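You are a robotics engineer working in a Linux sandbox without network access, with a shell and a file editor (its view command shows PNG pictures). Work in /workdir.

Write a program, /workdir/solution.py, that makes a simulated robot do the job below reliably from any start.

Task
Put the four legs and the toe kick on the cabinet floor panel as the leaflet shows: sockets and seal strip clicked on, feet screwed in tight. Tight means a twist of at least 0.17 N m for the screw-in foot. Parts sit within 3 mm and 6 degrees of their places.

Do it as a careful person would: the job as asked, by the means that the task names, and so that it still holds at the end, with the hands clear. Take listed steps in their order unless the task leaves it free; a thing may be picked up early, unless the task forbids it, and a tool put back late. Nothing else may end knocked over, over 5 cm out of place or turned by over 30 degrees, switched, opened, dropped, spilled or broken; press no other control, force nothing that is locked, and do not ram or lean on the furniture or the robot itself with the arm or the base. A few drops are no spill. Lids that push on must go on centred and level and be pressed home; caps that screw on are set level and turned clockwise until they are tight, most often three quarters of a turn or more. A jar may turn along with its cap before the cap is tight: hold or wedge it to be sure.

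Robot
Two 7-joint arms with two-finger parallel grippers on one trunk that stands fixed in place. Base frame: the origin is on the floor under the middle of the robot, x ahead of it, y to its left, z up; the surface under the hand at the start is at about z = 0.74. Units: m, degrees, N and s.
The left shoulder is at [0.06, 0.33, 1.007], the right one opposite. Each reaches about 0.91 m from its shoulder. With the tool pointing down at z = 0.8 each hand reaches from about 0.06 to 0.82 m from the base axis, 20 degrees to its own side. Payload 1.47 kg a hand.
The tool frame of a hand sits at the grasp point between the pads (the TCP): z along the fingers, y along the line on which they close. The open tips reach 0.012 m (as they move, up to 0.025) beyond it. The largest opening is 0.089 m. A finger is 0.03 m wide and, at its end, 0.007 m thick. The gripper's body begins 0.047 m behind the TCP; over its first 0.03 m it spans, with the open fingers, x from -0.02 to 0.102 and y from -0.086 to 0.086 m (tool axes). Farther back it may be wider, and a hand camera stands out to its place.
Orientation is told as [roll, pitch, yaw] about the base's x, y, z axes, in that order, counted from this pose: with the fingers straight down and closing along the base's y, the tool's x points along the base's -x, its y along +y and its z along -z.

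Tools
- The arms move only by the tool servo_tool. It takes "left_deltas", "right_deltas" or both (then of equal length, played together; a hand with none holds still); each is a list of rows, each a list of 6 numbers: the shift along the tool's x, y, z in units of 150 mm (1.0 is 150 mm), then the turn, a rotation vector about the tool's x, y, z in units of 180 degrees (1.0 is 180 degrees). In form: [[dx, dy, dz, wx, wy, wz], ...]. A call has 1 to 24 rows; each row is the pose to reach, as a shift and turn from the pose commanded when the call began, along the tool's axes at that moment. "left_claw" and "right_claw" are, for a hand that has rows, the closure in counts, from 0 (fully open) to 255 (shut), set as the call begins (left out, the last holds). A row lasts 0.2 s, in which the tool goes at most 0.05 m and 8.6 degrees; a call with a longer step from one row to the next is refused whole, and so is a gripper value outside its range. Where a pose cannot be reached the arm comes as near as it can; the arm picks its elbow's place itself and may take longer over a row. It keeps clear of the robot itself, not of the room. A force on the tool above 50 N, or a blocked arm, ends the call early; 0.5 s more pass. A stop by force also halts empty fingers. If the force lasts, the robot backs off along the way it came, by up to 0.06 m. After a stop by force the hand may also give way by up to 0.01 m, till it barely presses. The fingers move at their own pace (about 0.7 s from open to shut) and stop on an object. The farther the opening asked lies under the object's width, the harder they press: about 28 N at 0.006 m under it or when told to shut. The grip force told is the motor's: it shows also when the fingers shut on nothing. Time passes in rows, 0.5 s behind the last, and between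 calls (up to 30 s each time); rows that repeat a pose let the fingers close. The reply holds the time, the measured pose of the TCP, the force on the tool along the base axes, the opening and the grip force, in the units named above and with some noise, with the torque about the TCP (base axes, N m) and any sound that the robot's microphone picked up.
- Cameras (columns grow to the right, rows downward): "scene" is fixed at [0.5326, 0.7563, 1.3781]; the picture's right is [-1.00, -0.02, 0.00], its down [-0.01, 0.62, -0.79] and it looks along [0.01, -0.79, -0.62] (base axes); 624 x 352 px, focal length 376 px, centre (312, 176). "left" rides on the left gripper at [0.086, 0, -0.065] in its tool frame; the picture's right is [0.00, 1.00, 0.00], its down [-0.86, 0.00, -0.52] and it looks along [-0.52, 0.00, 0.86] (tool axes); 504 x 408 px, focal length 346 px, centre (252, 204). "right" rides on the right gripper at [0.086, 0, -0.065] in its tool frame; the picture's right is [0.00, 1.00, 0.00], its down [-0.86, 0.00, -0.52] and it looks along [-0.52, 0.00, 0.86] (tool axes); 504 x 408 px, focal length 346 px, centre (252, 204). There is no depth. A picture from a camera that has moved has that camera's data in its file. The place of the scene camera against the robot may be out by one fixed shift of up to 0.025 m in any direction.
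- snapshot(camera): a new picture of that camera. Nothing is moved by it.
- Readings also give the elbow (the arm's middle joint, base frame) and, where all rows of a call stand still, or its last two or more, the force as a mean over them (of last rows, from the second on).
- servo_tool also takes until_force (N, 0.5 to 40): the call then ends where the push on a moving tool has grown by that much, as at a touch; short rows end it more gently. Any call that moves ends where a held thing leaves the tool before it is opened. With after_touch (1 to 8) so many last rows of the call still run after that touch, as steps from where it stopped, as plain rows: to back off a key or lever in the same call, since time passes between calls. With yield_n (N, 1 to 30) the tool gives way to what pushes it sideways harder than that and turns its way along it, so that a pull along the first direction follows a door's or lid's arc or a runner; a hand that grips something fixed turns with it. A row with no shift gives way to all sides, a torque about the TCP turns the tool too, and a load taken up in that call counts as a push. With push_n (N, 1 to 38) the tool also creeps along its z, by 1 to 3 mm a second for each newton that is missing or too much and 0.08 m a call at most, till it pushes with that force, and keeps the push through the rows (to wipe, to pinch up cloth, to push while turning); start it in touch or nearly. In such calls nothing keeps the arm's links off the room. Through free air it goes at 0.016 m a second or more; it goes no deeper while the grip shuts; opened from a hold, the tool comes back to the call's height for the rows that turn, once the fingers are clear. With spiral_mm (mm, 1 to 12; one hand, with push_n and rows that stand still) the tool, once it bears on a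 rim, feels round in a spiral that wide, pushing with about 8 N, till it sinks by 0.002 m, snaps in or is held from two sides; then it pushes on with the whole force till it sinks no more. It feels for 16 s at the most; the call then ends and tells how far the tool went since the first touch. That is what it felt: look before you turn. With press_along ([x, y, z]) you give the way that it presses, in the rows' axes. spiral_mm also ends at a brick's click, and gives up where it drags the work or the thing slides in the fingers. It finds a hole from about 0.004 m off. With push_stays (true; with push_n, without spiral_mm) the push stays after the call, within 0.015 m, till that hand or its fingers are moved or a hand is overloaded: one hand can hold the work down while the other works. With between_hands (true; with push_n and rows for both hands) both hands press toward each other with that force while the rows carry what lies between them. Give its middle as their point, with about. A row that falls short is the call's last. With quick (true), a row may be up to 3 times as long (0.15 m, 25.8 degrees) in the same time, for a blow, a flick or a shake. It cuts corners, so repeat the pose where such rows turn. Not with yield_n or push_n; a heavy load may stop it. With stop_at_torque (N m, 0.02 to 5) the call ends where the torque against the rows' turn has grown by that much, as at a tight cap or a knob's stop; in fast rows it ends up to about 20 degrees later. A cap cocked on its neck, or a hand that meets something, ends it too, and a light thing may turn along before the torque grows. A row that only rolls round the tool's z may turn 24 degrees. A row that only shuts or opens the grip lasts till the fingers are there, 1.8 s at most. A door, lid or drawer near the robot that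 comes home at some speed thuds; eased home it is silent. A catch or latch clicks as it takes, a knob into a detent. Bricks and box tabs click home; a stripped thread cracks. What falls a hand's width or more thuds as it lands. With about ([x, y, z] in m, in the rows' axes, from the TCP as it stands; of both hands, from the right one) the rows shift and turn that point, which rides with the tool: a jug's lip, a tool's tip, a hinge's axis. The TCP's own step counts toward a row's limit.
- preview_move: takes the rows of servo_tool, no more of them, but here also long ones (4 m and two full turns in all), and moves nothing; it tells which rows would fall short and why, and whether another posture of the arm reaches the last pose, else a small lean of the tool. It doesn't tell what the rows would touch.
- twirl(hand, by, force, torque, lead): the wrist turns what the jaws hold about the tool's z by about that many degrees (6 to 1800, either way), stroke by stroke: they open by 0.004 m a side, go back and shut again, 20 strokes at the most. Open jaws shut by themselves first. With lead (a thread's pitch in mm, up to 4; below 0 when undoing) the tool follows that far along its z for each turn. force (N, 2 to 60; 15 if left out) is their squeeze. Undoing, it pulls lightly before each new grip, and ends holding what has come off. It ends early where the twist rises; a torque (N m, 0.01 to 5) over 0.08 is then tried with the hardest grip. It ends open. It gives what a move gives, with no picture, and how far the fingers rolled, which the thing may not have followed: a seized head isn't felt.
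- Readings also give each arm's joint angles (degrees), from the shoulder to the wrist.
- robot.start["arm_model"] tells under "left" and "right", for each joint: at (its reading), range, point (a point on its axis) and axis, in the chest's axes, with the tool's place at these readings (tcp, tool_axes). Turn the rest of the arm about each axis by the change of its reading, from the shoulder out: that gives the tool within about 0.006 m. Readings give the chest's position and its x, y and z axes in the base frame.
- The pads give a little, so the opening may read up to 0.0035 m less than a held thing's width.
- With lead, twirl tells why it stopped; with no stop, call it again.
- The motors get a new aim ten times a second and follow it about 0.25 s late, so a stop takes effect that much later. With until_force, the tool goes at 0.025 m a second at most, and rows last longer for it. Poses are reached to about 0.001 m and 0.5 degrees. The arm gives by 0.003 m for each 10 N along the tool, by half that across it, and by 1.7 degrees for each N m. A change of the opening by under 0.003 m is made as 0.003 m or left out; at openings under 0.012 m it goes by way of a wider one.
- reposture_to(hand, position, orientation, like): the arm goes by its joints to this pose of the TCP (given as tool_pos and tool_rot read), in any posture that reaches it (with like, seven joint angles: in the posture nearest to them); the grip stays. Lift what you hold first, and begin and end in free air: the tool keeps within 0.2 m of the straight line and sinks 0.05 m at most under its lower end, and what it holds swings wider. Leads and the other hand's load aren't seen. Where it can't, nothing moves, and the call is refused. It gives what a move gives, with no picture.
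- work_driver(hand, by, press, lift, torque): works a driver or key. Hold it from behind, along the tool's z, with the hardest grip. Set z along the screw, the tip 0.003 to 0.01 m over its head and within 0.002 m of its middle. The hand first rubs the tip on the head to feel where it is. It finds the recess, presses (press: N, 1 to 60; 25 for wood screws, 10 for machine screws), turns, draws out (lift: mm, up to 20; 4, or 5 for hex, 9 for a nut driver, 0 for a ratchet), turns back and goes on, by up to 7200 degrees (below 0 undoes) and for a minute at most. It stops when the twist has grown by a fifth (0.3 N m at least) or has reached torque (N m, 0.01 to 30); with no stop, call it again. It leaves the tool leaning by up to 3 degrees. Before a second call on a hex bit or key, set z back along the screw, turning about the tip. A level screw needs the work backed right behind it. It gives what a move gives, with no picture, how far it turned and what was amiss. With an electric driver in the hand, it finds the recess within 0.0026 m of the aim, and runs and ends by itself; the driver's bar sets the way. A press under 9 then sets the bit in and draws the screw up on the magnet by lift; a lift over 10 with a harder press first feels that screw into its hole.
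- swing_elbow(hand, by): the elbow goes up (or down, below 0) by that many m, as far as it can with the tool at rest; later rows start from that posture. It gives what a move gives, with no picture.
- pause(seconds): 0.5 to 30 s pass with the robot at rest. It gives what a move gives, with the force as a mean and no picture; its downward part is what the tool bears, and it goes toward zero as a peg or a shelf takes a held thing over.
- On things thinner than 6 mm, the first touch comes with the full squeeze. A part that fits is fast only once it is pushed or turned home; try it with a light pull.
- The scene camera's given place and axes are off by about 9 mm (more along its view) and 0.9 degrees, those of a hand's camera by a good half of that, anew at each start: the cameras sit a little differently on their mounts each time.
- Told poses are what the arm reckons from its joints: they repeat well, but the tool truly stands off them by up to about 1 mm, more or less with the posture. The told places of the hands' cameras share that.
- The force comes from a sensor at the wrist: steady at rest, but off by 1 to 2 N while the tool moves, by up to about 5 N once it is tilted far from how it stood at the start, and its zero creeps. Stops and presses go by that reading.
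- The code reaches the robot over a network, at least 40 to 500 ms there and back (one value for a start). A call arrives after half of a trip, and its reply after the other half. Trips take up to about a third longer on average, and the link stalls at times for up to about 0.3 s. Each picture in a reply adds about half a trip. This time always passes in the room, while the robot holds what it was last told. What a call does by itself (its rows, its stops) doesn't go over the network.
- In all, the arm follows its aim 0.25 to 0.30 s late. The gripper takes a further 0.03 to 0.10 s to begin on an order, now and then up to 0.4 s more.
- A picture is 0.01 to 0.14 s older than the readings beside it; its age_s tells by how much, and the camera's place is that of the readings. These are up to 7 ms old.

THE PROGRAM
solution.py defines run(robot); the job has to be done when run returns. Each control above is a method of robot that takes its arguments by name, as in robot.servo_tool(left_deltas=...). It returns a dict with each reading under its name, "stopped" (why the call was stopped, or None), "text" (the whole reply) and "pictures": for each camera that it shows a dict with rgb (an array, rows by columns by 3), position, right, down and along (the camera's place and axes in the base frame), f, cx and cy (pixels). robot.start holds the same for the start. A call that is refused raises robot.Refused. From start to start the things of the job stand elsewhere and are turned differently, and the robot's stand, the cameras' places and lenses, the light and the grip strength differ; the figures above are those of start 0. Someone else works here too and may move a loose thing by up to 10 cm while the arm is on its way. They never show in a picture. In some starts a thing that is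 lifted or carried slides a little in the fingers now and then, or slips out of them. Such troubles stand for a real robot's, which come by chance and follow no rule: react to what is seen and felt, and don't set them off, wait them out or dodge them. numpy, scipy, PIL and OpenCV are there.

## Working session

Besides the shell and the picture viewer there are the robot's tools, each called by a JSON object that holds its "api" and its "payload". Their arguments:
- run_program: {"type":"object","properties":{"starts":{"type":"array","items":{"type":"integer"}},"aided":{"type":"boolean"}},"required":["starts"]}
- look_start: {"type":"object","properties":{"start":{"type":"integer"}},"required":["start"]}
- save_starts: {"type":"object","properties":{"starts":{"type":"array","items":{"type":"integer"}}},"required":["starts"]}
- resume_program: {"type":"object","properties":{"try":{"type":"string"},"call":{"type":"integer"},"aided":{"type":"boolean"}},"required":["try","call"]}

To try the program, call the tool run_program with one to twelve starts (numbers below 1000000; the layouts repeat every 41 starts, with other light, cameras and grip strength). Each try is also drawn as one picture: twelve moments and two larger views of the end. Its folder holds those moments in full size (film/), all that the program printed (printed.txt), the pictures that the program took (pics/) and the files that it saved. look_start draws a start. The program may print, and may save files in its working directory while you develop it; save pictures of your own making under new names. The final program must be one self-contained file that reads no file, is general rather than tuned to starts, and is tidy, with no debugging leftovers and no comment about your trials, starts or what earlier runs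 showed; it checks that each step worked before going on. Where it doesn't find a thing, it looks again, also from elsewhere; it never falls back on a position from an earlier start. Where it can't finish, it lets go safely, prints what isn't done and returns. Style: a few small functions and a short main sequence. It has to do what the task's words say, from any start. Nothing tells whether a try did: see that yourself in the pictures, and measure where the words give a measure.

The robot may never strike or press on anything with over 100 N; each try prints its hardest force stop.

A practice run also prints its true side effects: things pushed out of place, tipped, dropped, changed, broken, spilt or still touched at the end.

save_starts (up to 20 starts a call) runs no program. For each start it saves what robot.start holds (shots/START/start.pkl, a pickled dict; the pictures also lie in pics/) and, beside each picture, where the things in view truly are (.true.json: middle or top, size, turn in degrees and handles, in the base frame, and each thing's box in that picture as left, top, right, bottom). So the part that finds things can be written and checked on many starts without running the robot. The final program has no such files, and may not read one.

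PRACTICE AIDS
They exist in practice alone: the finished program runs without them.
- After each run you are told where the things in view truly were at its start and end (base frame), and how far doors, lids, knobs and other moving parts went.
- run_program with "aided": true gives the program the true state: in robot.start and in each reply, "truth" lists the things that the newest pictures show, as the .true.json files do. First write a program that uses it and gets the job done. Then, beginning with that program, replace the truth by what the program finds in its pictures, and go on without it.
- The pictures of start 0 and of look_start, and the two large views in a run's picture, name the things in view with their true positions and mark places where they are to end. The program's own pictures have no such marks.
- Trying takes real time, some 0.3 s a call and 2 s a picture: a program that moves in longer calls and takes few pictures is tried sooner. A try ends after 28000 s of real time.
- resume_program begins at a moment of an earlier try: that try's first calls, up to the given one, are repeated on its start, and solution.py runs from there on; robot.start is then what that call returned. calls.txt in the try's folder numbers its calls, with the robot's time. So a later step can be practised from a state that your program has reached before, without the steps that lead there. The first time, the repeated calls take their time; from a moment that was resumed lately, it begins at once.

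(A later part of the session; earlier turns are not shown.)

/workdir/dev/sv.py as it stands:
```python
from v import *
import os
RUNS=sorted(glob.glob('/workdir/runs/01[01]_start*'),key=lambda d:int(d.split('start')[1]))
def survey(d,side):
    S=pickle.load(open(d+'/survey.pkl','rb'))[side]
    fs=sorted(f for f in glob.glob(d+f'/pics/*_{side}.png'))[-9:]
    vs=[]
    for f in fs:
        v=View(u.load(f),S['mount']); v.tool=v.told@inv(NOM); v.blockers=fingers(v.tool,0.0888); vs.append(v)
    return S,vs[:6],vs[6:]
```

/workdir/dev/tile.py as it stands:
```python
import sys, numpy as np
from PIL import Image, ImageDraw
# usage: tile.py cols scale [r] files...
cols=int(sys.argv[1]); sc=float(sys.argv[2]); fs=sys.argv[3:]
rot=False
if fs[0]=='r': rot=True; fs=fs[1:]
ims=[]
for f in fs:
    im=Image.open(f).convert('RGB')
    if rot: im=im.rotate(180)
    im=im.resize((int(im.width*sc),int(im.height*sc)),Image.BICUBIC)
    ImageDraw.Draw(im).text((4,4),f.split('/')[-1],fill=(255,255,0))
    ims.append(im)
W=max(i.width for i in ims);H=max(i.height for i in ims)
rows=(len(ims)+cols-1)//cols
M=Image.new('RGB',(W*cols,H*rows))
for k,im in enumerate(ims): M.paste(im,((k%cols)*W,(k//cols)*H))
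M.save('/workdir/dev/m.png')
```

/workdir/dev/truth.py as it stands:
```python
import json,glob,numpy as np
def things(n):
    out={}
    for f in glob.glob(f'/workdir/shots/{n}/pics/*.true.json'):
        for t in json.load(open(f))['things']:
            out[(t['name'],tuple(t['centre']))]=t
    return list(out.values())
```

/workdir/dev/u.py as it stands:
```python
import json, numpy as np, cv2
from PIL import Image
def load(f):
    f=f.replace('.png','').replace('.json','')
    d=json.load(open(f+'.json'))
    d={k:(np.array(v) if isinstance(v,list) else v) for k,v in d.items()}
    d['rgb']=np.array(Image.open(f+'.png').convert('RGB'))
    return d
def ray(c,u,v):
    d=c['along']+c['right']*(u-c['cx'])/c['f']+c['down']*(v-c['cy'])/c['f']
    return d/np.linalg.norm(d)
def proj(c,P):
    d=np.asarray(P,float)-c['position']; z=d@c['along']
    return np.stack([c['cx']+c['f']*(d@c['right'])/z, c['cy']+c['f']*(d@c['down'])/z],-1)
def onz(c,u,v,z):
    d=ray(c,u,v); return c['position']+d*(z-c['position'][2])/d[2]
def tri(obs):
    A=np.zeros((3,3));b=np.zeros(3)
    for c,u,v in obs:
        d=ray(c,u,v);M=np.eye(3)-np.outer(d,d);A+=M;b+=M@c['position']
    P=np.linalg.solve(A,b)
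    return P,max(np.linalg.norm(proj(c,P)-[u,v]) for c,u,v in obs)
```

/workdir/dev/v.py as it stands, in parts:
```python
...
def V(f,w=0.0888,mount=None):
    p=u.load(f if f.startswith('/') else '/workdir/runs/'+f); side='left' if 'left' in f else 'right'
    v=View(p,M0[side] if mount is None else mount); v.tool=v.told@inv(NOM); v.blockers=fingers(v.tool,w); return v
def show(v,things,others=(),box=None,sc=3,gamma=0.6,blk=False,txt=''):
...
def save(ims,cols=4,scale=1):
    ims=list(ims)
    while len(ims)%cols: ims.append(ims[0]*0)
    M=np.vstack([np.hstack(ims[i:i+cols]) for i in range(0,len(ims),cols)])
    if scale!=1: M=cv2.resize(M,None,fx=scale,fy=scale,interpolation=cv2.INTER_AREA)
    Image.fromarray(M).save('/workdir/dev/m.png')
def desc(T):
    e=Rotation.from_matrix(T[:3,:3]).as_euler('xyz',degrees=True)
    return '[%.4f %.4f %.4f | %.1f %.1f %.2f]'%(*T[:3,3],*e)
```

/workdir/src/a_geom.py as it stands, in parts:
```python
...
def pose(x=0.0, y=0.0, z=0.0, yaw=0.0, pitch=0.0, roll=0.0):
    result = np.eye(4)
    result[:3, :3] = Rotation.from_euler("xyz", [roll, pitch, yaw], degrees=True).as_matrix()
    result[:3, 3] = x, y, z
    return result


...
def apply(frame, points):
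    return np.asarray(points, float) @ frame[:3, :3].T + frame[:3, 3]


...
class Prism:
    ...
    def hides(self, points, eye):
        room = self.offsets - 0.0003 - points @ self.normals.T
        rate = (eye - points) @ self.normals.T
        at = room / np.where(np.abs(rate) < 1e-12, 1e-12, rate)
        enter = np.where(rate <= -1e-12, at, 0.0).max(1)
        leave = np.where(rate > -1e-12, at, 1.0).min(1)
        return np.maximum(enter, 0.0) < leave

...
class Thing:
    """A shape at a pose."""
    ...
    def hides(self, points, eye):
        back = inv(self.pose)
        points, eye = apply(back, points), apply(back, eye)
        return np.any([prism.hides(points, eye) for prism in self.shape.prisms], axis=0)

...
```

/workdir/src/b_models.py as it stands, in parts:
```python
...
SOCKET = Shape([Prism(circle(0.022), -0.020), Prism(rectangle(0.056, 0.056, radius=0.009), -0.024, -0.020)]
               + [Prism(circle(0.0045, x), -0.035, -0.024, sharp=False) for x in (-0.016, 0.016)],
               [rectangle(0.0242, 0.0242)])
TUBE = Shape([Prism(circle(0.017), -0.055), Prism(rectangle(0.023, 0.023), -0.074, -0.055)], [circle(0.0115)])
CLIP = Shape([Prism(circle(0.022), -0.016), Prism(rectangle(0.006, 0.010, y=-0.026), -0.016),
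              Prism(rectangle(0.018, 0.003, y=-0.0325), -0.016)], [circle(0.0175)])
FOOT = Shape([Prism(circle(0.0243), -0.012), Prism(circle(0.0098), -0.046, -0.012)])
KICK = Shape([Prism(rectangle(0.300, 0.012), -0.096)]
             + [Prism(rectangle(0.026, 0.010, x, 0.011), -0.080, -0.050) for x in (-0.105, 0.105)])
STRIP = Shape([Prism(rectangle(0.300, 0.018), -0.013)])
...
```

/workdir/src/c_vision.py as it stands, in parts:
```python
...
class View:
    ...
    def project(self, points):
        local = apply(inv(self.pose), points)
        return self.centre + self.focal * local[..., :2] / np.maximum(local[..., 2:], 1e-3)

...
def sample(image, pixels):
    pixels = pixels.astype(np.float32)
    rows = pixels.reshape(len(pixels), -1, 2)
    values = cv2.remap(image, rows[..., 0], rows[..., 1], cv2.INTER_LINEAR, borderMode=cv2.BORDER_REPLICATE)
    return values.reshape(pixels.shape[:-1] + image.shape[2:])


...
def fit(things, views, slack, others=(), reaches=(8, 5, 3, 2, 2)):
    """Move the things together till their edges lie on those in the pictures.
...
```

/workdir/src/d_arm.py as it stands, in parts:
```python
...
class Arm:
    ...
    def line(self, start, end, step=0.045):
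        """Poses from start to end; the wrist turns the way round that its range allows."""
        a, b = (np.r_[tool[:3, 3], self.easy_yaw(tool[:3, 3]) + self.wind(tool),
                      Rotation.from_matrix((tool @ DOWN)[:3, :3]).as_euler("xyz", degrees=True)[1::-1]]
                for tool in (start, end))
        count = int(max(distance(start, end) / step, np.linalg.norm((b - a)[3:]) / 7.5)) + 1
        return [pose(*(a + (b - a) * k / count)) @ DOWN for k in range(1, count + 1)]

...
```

View /workdir/dev/m.png

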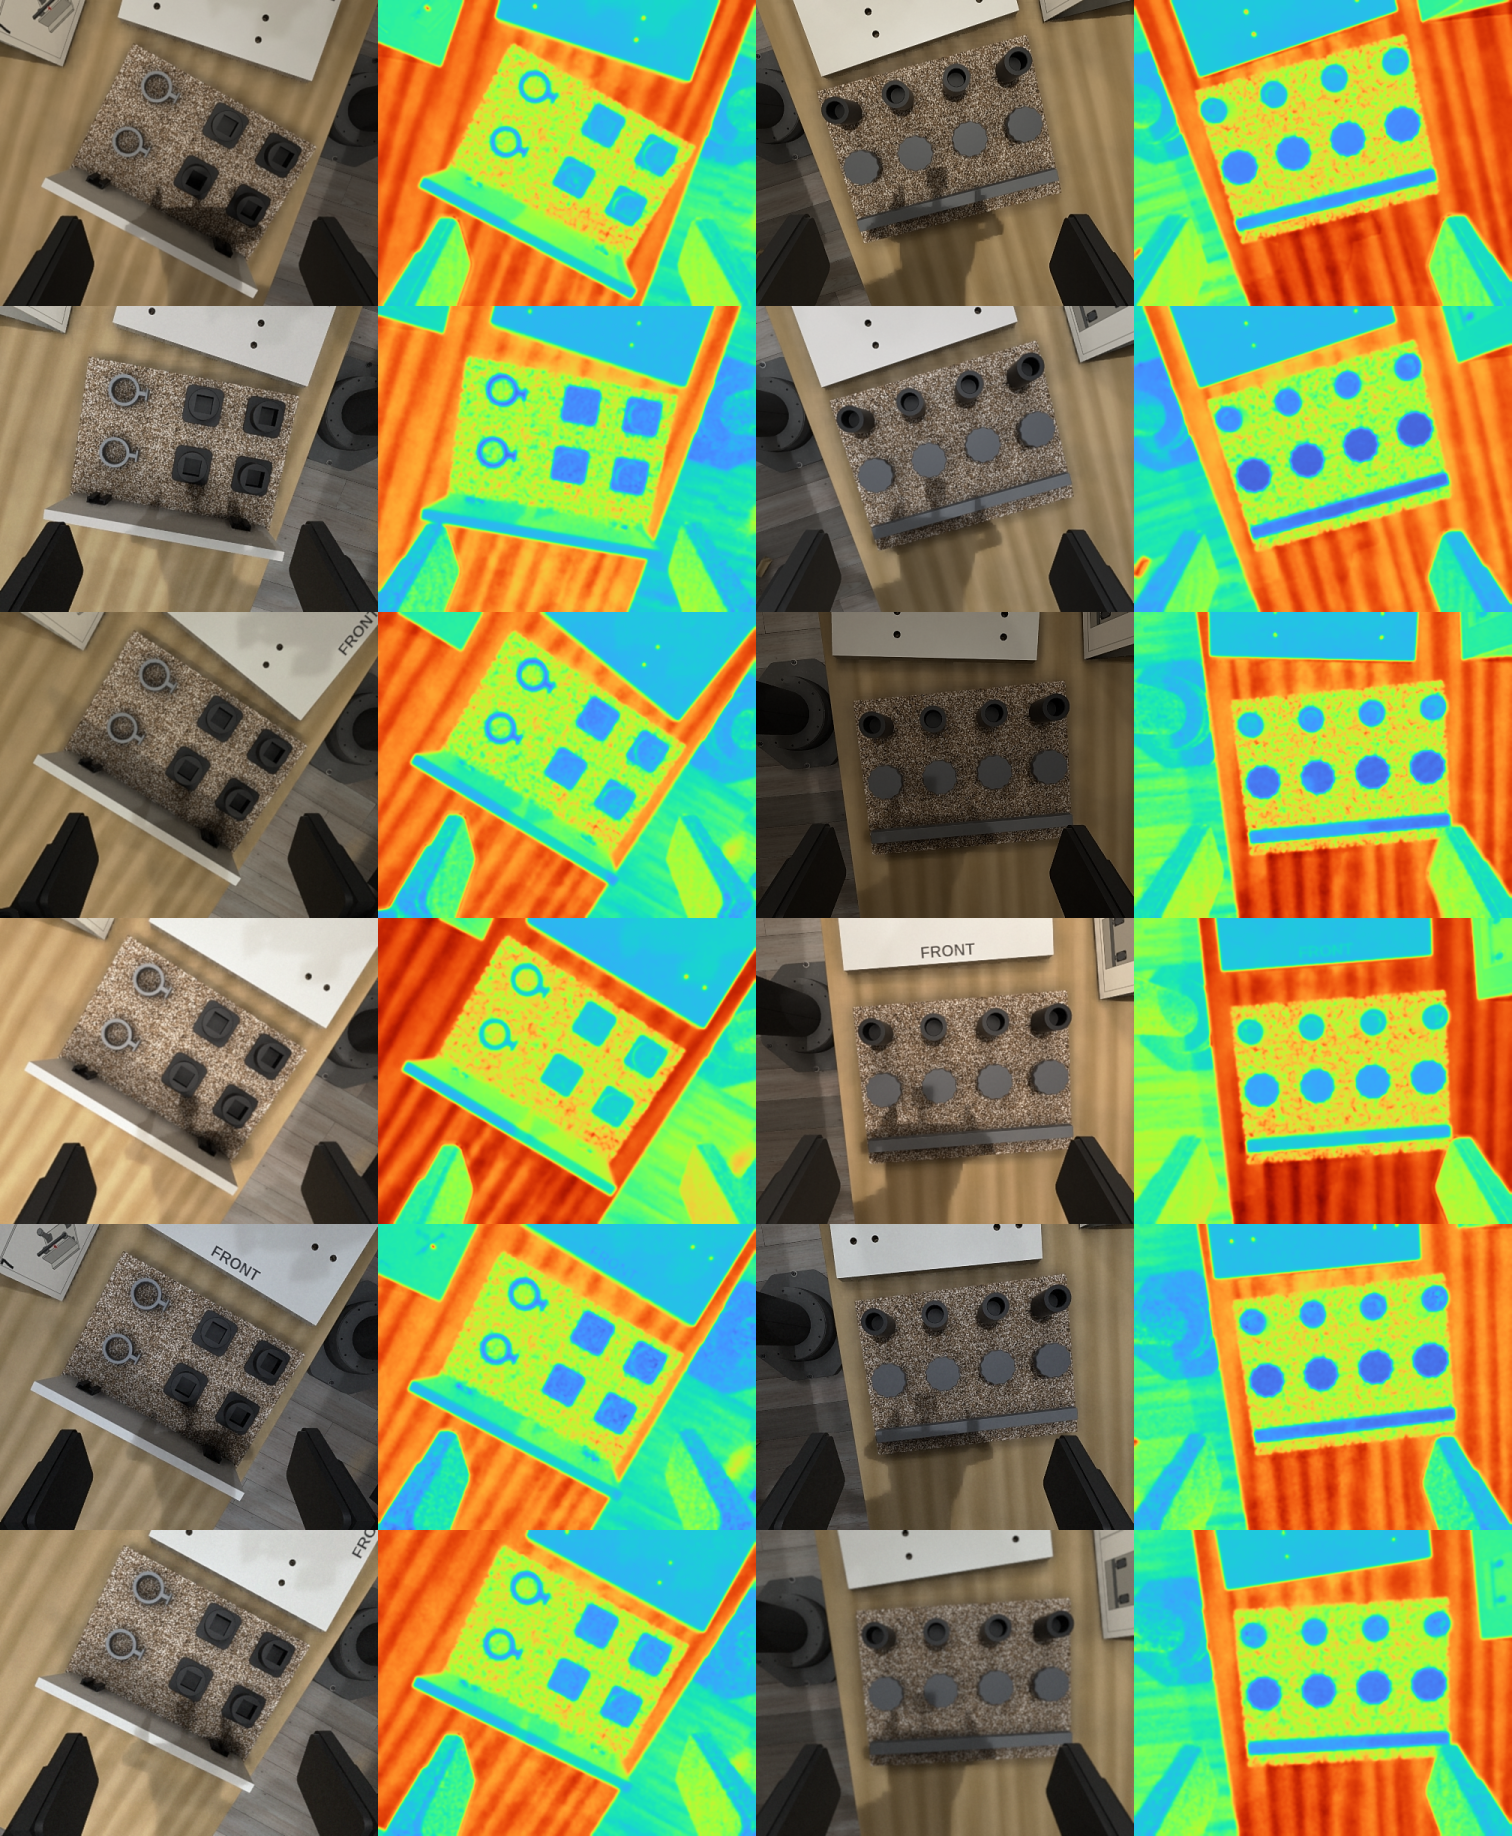

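```bash
cd /workdir; cat > src/f_find.py <<'E'
# ---------------------------------------------------------------- finding parts

CELL = 0.002


class Map:
    """The views of a stretch of the table, laid on level planes to match outlines in."""

    def __init__(self, views, middle, span):
        self.views, self.fields = views, {}
        self.steps = np.arange(-span, span, CELL)
        self.grid = np.stack(np.meshgrid(middle[0] + self.steps, middle[1] + self.steps, [0.0]), -1)[:, :, 0]
        self.tones = []
        for view in views:
            red, green, blue = cv2.GaussianBlur(view.rgb, (0, 0), 1.2).transpose(2, 0, 1) + 10.0
            self.tones.append(np.dstack([0.25 * np.log(green), (red - blue) / (red + blue)]))

    def field(self, z):
        """The direction of the edges on this level, as complex numbers of twice its angle."""
        if z not in self.fields:
            total, count = 0.0, 0
            for view, tones in zip(self.views, self.tones):
                pixels = view.project(self.grid + [0.0, 0.0, z])
                by_y, by_x = np.gradient(sample(tones, pixels), axis=(0, 1))
                slopes = (by_y - 1j * by_x) ** 2
                inside = ((pixels > 0) & (pixels < tones.shape[1::-1])).all(2)
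                total = total + inside * slopes.sum(2) / (np.abs(slopes).sum(2) + 0.025 ** 2)
                count = count + inside
            self.fields[z] = ndimage.gaussian_filter(total / np.maximum(count, 2), 0.7)
        return self.fields[z]

    def score(self, thing):
        """How well the thing's outline from above fits with its origin over each cell."""
        eye = thing.pose[:3, 3] + [0.0, 0.0, 0.3]
        edges = thing.edges(eye)
        edges = edges[~thing.hides(edges[:, :3], eye)]
        cells = np.round(edges[:, 1::-1] / CELL).astype(int)
        size, levels = np.abs(cells).max(), np.round(edges[:, 2] / 0.004) * 0.004
        total = 0.0
        for z in np.unique(levels):
            kernel = np.zeros((2 * size + 1, 2 * size + 1), complex)
            np.add.at(kernel, tuple(cells[levels == z].T + size), (edges[levels == z, 3:5] @ [1, 1j]) ** 2)
            total = total + sum(cv2.filter2D(part(self.field(z)), -1, part(kernel), borderType=cv2.BORDER_CONSTANT)
                                for part in (np.real, np.imag))
        return total / len(edges)

    def matches(self, shape, frames, count):
        """The best places for the shape in any of these attitudes."""
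        scores = np.array([self.score(Thing(shape, frame)) for frame in frames])
        best = scores.max(0)
        peaks = np.argwhere(best == ndimage.maximum_filter(best, 15))
        peaks = peaks[np.argsort(-best[tuple(peaks.T)])[:count]]
        return [(best[y, x], pose(*self.grid[y, x]) @ frames[scores[:, y, x].argmax()]) for y, x in peaks]


E
cat > dev/t4.py <<'E'
from sv import *
from truth import things
K={'left':[('leg socket',SOCKET,0.784,range(0,90,15),4),('toe kick clip',CLIP,0.776,range(0,360,10),2),('toe kick',KICK,0.844,np.arange(0,360,1.5),1)],
   'right':[('leg tube',TUBE,0.819,[0],4),('screw-in foot',FOOT,0.791,[0],4),('seal strip',STRIP,0.781,np.arange(0,180,1.5),1)]}
for d in RUNS:
    n=int(d.split('start')[1]); T=things(n)
    for side in('left','right'):
        S,cal,vs=survey(d,side)
        M=Map(vs,S['panel'][:3,3]+[0,0.31*(1 if side=='left' else -1),0],0.28)
        for name,shape,z,yaws,c in K[side]:
            t0=time.time(); m=M.matches(shape,[pose(z=z,yaw=y) for y in yaws],c+2); t1=time.time()
            out=[]
            for sc,fr in m:
                f,sup=fit([Thing(shape,fr)],vs,(0.003,0.003,0.002,0,0,5))
                tt=[t for t in T if t['name']==name]
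                e=min([np.linalg.norm(f[:2,3]-t['centre'][:2]) for t in tt],default=0)
                out.append('%.2f/%.2f/%d'%(sc,sup,1000*e))
            print(n,name[-6:],'%.1fs %.1fs'%(t1-t0,time.time()-t1),*out[:c],'|',*out[c:])
E
cd dev; python3 t4.py
```

```text
1 socket 0.2s 0.4s 0.64/0.81/1 0.61/0.80/0 0.58/0.81/1 0.57/0.81/0 | 0.31/0.27/112 0.26/0.40/115
1 k clip 1.6s 0.2s 0.52/0.74/6 0.51/0.78/6 | 0.37/0.33/203 0.34/0.29/203
1 e kick 13.9s 0.4s 0.53/0.69/3 | 0.22/0.20/221 0.20/0.22/186
1 g tube 0.0s 0.2s 0.74/0.79/1 0.73/0.84/1 0.72/0.87/0 0.71/0.85/0 | 0.22/0.23/83 0.19/0.06/86
1 n foot 0.0s 0.2s 0.70/0.70/1 0.65/0.56/1 0.64/0.65/2 0.59/0.53/1 | 0.26/0.21/91 0.25/0.33/75
1  strip 0.8s 0.3s 0.66/0.74/0 | 0.44/0.44/0 0.36/0.28/0
3 socket 0.1s 0.4s 0.64/0.75/2 0.63/0.77/1 0.59/0.80/0 0.59/0.74/0 | 0.31/0.35/115 0.26/0.27/112
3 k clip 1.5s 0.2s 0.53/0.72/5 0.51/0.71/5 | 0.37/0.37/203 0.35/0.28/204
3 e kick 14.7s 0.3s 0.57/0.58/3 | 0.25/0.21/194 0.24/0.20/209
3 g tube 0.0s 0.3s 0.75/0.86/1 0.74/0.84/1 0.74/0.85/1 0.73/0.87/1 | 0.21/0.19/85 0.19/0.09/132
3 n foot 0.0s 0.2s 0.69/0.62/1 0.62/0.62/2 0.61/0.59/1 0.61/0.59/2 | 0.26/0.35/74 0.25/0.24/89
3  strip 0.9s 0.3s 0.68/0.75/0 | 0.43/0.43/0 0.36/0.32/0
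6 socket 0.2s 0.4s 0.60/0.84/0 0.59/0.85/0 0.54/0.85/0 0.54/0.83/1 | 0.31/0.25/110 0.27/0.38/114
6 k clip 1.7s 0.2s 0.52/0.75/5 0.51/0.77/6 | 0.35/0.35/205 0.34/0.36/202
6 e kick 15.5s 0.4s 0.53/0.76/4 | 0.21/0.24/218 0.20/0.24/213
6 g tube 0.0s 0.3s 0.76/0.81/1 0.73/0.84/2 0.72/0.84/2 0.70/0.84/2 | 0.21/0.18/85 0.18/0.25/47
6 n foot 0.0s 0.2s 0.67/0.68/0 0.64/0.60/2 0.63/0.60/0 0.61/0.56/1 | 0.27/0.25/89 0.26/0.25/87
6  strip 0.9s 0.3s 0.65/0.75/0 | 0.47/0.43/0 0.38/0.35/0
9 socket 0.2s 0.4s 0.64/0.82/0 0.63/0.82/0 0.58/0.80/0 0.57/0.75/0 | 0.31/0.36/114 0.26/0.36/114
9 k clip 1.7s 0.2s 0.53/0.73/5 0.53/0.76/5 | 0.37/0.35/204 0.33/0.33/206
9 e kick 15.3s 0.4s 0.60/0.64/5 | 0.51/0.51/27 0.22/0.16/217
9 g tube 0.0s 0.3s 0.73/0.73/0 0.73/0.72/0 0.70/0.74/1 0.70/0.73/1 | 0.22/0.14/87 0.18/0.12/82
9 n foot 0.0s 0.2s 0.67/0.63/1 0.63/0.52/0 0.63/0.52/2 0.61/0.44/2 | 0.30/0.23/77 0.28/0.24/73
9  strip 0.9s 0.3s 0.67/0.71/0 | 0.46/0.37/0 0.35/0.20/0
13 socket 0.2s 0.4s 0.65/0.85/1 0.64/0.85/0 0.63/0.80/1 0.60/0.81/0 | 0.32/0.38/115 0.28/0.25/113
13 k clip 1.7s 0.2s 0.54/0.77/6 0.53/0.74/6 | 0.36/0.33/203 0.35/0.30/203
13 e kick 15.0s 0.4s 0.56/0.75/4 | 0.25/0.21/199 0.24/0.20/223
13 g tube 0.0s 0.3s 0.76/0.89/0 0.74/0.83/0 0.74/0.83/0 0.73/0.85/1 | 0.20/0.18/80 0.18/0.26/34
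13 n foot 0.0s 0.2s 0.67/0.65/0 0.64/0.44/0 0.61/0.60/1 0.61/0.48/0 | 0.30/0.32/78 0.25/0.29/75
13  strip 0.9s 0.3s 0.64/0.83/0 | 0.44/0.57/0 0.37/0.34/0
14 socket 0.1s 0.4s 0.67/0.86/1 0.62/0.85/0 0.58/0.85/0 0.33/0.28/112 | 0.31/0.44/2 0.29/0.43/114
14 k clip 1.6s 0.2s 0.56/0.83/6 0.54/0.79/7 | 0.36/0.34/202 0.31/0.31/113
14 e kick 13.9s 0.4s 0.58/0.80/4 | 0.18/0.19/222 0.17/0.23/173
14 g tube 0.0s 0.3s 0.73/0.76/0 0.72/0.75/0 0.71/0.80/0 0.70/0.76/0 | 0.21/0.11/82 0.19/0.10/82
14 n foot 0.0s 0.2s 0.65/0.45/0 0.62/0.44/0 0.61/0.44/1 0.60/0.38/1 | 0.27/0.24/78 0.27/0.25/90
14  strip 0.8s 0.3s 0.62/0.66/0 | 0.43/0.39/0 0.37/0.23/0
16 socket 0.2s 0.4s 0.64/0.82/0 0.63/0.82/0 0.59/0.78/0 0.58/0.80/0 | 0.31/0.32/115 0.28/0.21/111
16 k clip 1.6s 0.2s 0.54/0.79/6 0.52/0.77/6 | 0.36/0.31/202 0.33/0.36/201
16 e kick 14.0s 0.3s 0.53/0.76/4 | 0.24/0.17/192 0.23/0.17/212
16 g tube 0.0s 0.3s 0.73/0.84/1 0.73/0.83/1 0.73/0.81/1 0.72/0.81/1 | 0.20/0.14/82 0.19/0.25/32
16 n foot 0.0s 0.2s 0.67/0.62/2 0.64/0.59/0 0.63/0.45/2 0.59/0.60/2 | 0.32/0.29/80 0.25/0.27/76
16  strip 0.8s 0.3s 0.61/0.82/0 | 0.44/0.53/0 0.34/0.33/0
20 socket 0.1s 0.4s 0.64/0.86/0 0.64/0.86/0 0.62/0.80/0 0.61/0.80/0 | 0.33/0.36/114 0.31/0.41/114
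20 k clip 1.6s 0.2s 0.54/0.80/5 0.53/0.75/6 | 0.35/0.32/204 0.33/0.30/204
20 e kick 14.2s 0.4s 0.55/0.77/4 | 0.23/0.19/213 0.23/0.21/221
20 g tube 0.0s 0.3s 0.79/0.83/0 0.75/0.84/0 0.74/0.79/0 0.73/0.84/0 | 0.20/0.16/80 0.18/0.21/30
20 n foot 0.0s 0.2s 0.67/0.58/1 0.65/0.61/0 0.63/0.51/1 0.63/0.49/1 | 0.26/0.29/77 0.25/0.21/73
20  strip 0.8s 0.3s 0.66/0.85/0 | 0.47/0.55/0 0.39/0.37/0
22 socket 0.2s 0.4s 0.66/0.86/1 0.65/0.86/1 0.60/0.83/1 0.58/0.82/1 | 0.32/0.40/115 0.28/0.46/115
22 k clip 1.6s 0.2s 0.54/0.83/7 0.53/0.78/6 | 0.36/0.36/203 0.33/0.33/203
22 e kick 14.3s 0.4s 0.54/0.78/6 | 0.25/0.13/220 0.23/0.21/200
22 g tube 0.0s 0.3s 0.75/0.85/0 0.74/0.86/0 0.72/0.85/0 0.72/0.87/0 | 0.21/0.15/84 0.18/0.19/83
22 n foot 0.0s 0.2s 0.68/0.62/0 0.64/0.60/1 0.64/0.54/0 0.62/0.54/0 | 0.28/0.33/78 0.27/0.25/89
22  strip 0.8s 0.3s 0.65/0.79/0 | 0.41/0.50/0 0.35/0.30/0
27 socket 0.2s 0.4s 0.67/0.83/1 0.66/0.85/0 0.61/0.83/0 0.61/0.82/0 | 0.29/0.40/115 0.28/0.30/112
27 k clip 1.5s 0.2s 0.54/0.73/5 0.53/0.76/6 | 0.36/0.37/204 0.34/0.36/204
27 e kick 14.0s 0.4s 0.61/0.73/5 | 0.18/0.20/197 0.17/0.22/204
27 g tube 0.0s 0.2s 0.74/0.68/0 0.73/0.71/0 0.70/0.78/0 0.65/0.73/0 | 0.22/0.13/87 0.19/0.17/82
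27 n foot 0.0s 0.2s 0.68/0.57/0 0.65/0.58/1 0.64/0.58/1 0.59/0.48/0 | 0.27/0.20/91 0.26/0.30/75
27  strip 0.8s 0.3s 0.67/0.67/0 | 0.47/0.40/0 0.35/0.28/0
29 socket 0.2s 0.4s 0.65/0.84/0 0.64/0.85/0 0.61/0.79/0 0.59/0.79/0 | 0.32/0.24/117 0.28/0.44/114
29 k clip 1.6s 0.2s 0.52/0.75/5 0.52/0.79/5 | 0.36/0.35/207 0.34/0.29/203
29 e kick 14.1s 0.4s 0.50/0.78/4 | 0.22/0.21/192 0.22/0.18/217
29 g tube 0.0s 0.3s 0.76/0.69/1 0.71/0.71/1 0.71/0.73/0 0.70/0.68/1 | 0.22/0.11/80 0.20/0.13/80
29 n foot 0.0s 0.2s 0.66/0.55/1 0.65/0.46/1 0.62/0.37/1 0.60/0.45/1 | 0.30/0.18/77 0.28/0.23/78
29  strip 0.9s 0.3s 0.65/0.75/0 | 0.47/0.48/0 0.35/0.31/0
```

```bash
cd /workdir; python3 - <<'E'
from PIL import Image
import numpy as np
for n in ('041','045','050','052','055'):
    im=np.array(Image.open(f'runs/005_start0/pics/{n}_left.png').convert('RGB'))/255.
    Image.fromarray((255*im**0.55).astype(np.uint8)).save(f'/tmp/{n}.png')
E
python3 dev/tile.py 3 1.2 /tmp/041.png /tmp/045.png /tmp/050.png /tmp/052.png /tmp/055.png
```

```text
(no output)
```

View /workdir/dev/m.png

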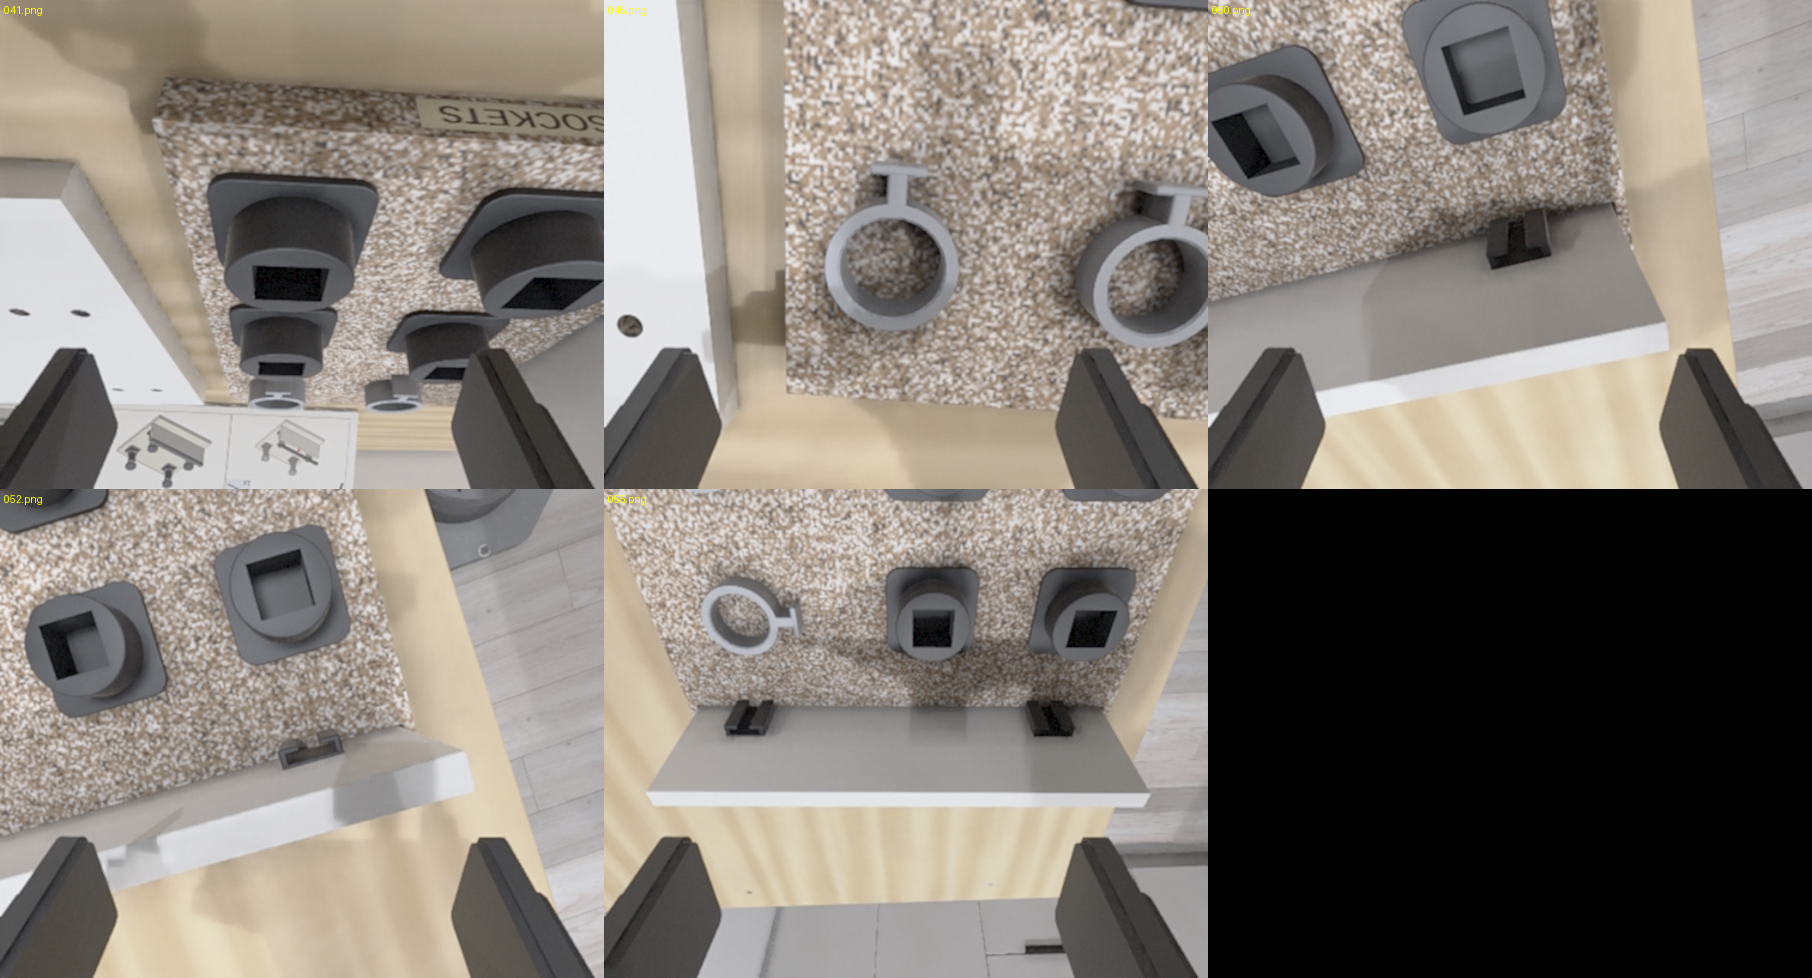

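```bash
cd /workdir/dev; cat > t5.py <<'E'
from v import *
vs=[V('005_start0/pics/%s_left.png'%n) for n in('050','052','055')]
f=pose(0.580,0.391,0.844,176)
for k in range(3): f,s=fit([Thing(KICK,f)],vs,(0.004,0.004,0.002,1,0.3,2)); print(desc(f),s)
ims=[]
for v in vs[:2]:
  for z in(-0.050,-0.053):
    g=np.stack(np.meshgrid(np.linspace(0.085,0.125,480),np.linspace(-0.010,0.030,480),[z]),-1)[:,:,0]
    im=sample(v.rgb,v.project(apply(f,g))); im=(255*(im/255)**0.5).astype(np.uint8)
    for k in range(0,480,24): cv2.line(im,(0,k),(12 if k%120 else 40,k),(255,0,0)); cv2.line(im,(k,0),(k,12 if k%120 else 40),(255,0,0))
    ims.append(im)
ims+=[show(v,[Thing(KICK,f)],box=(*v.project(apply(f,[0.105,0.01,-0.06])),45)) for v in vs]
save(ims,4)
E
python3 t5.py
```

```text
[0.5797 0.3912 0.8453 | -0.9 -0.1 175.94] 0.6067004
[0.5797 0.3912 0.8453 | -1.0 -0.0 175.92] 0.6039651
[0.5797 0.3911 0.8453 | -1.1 -0.0 175.92] 0.6042009
```

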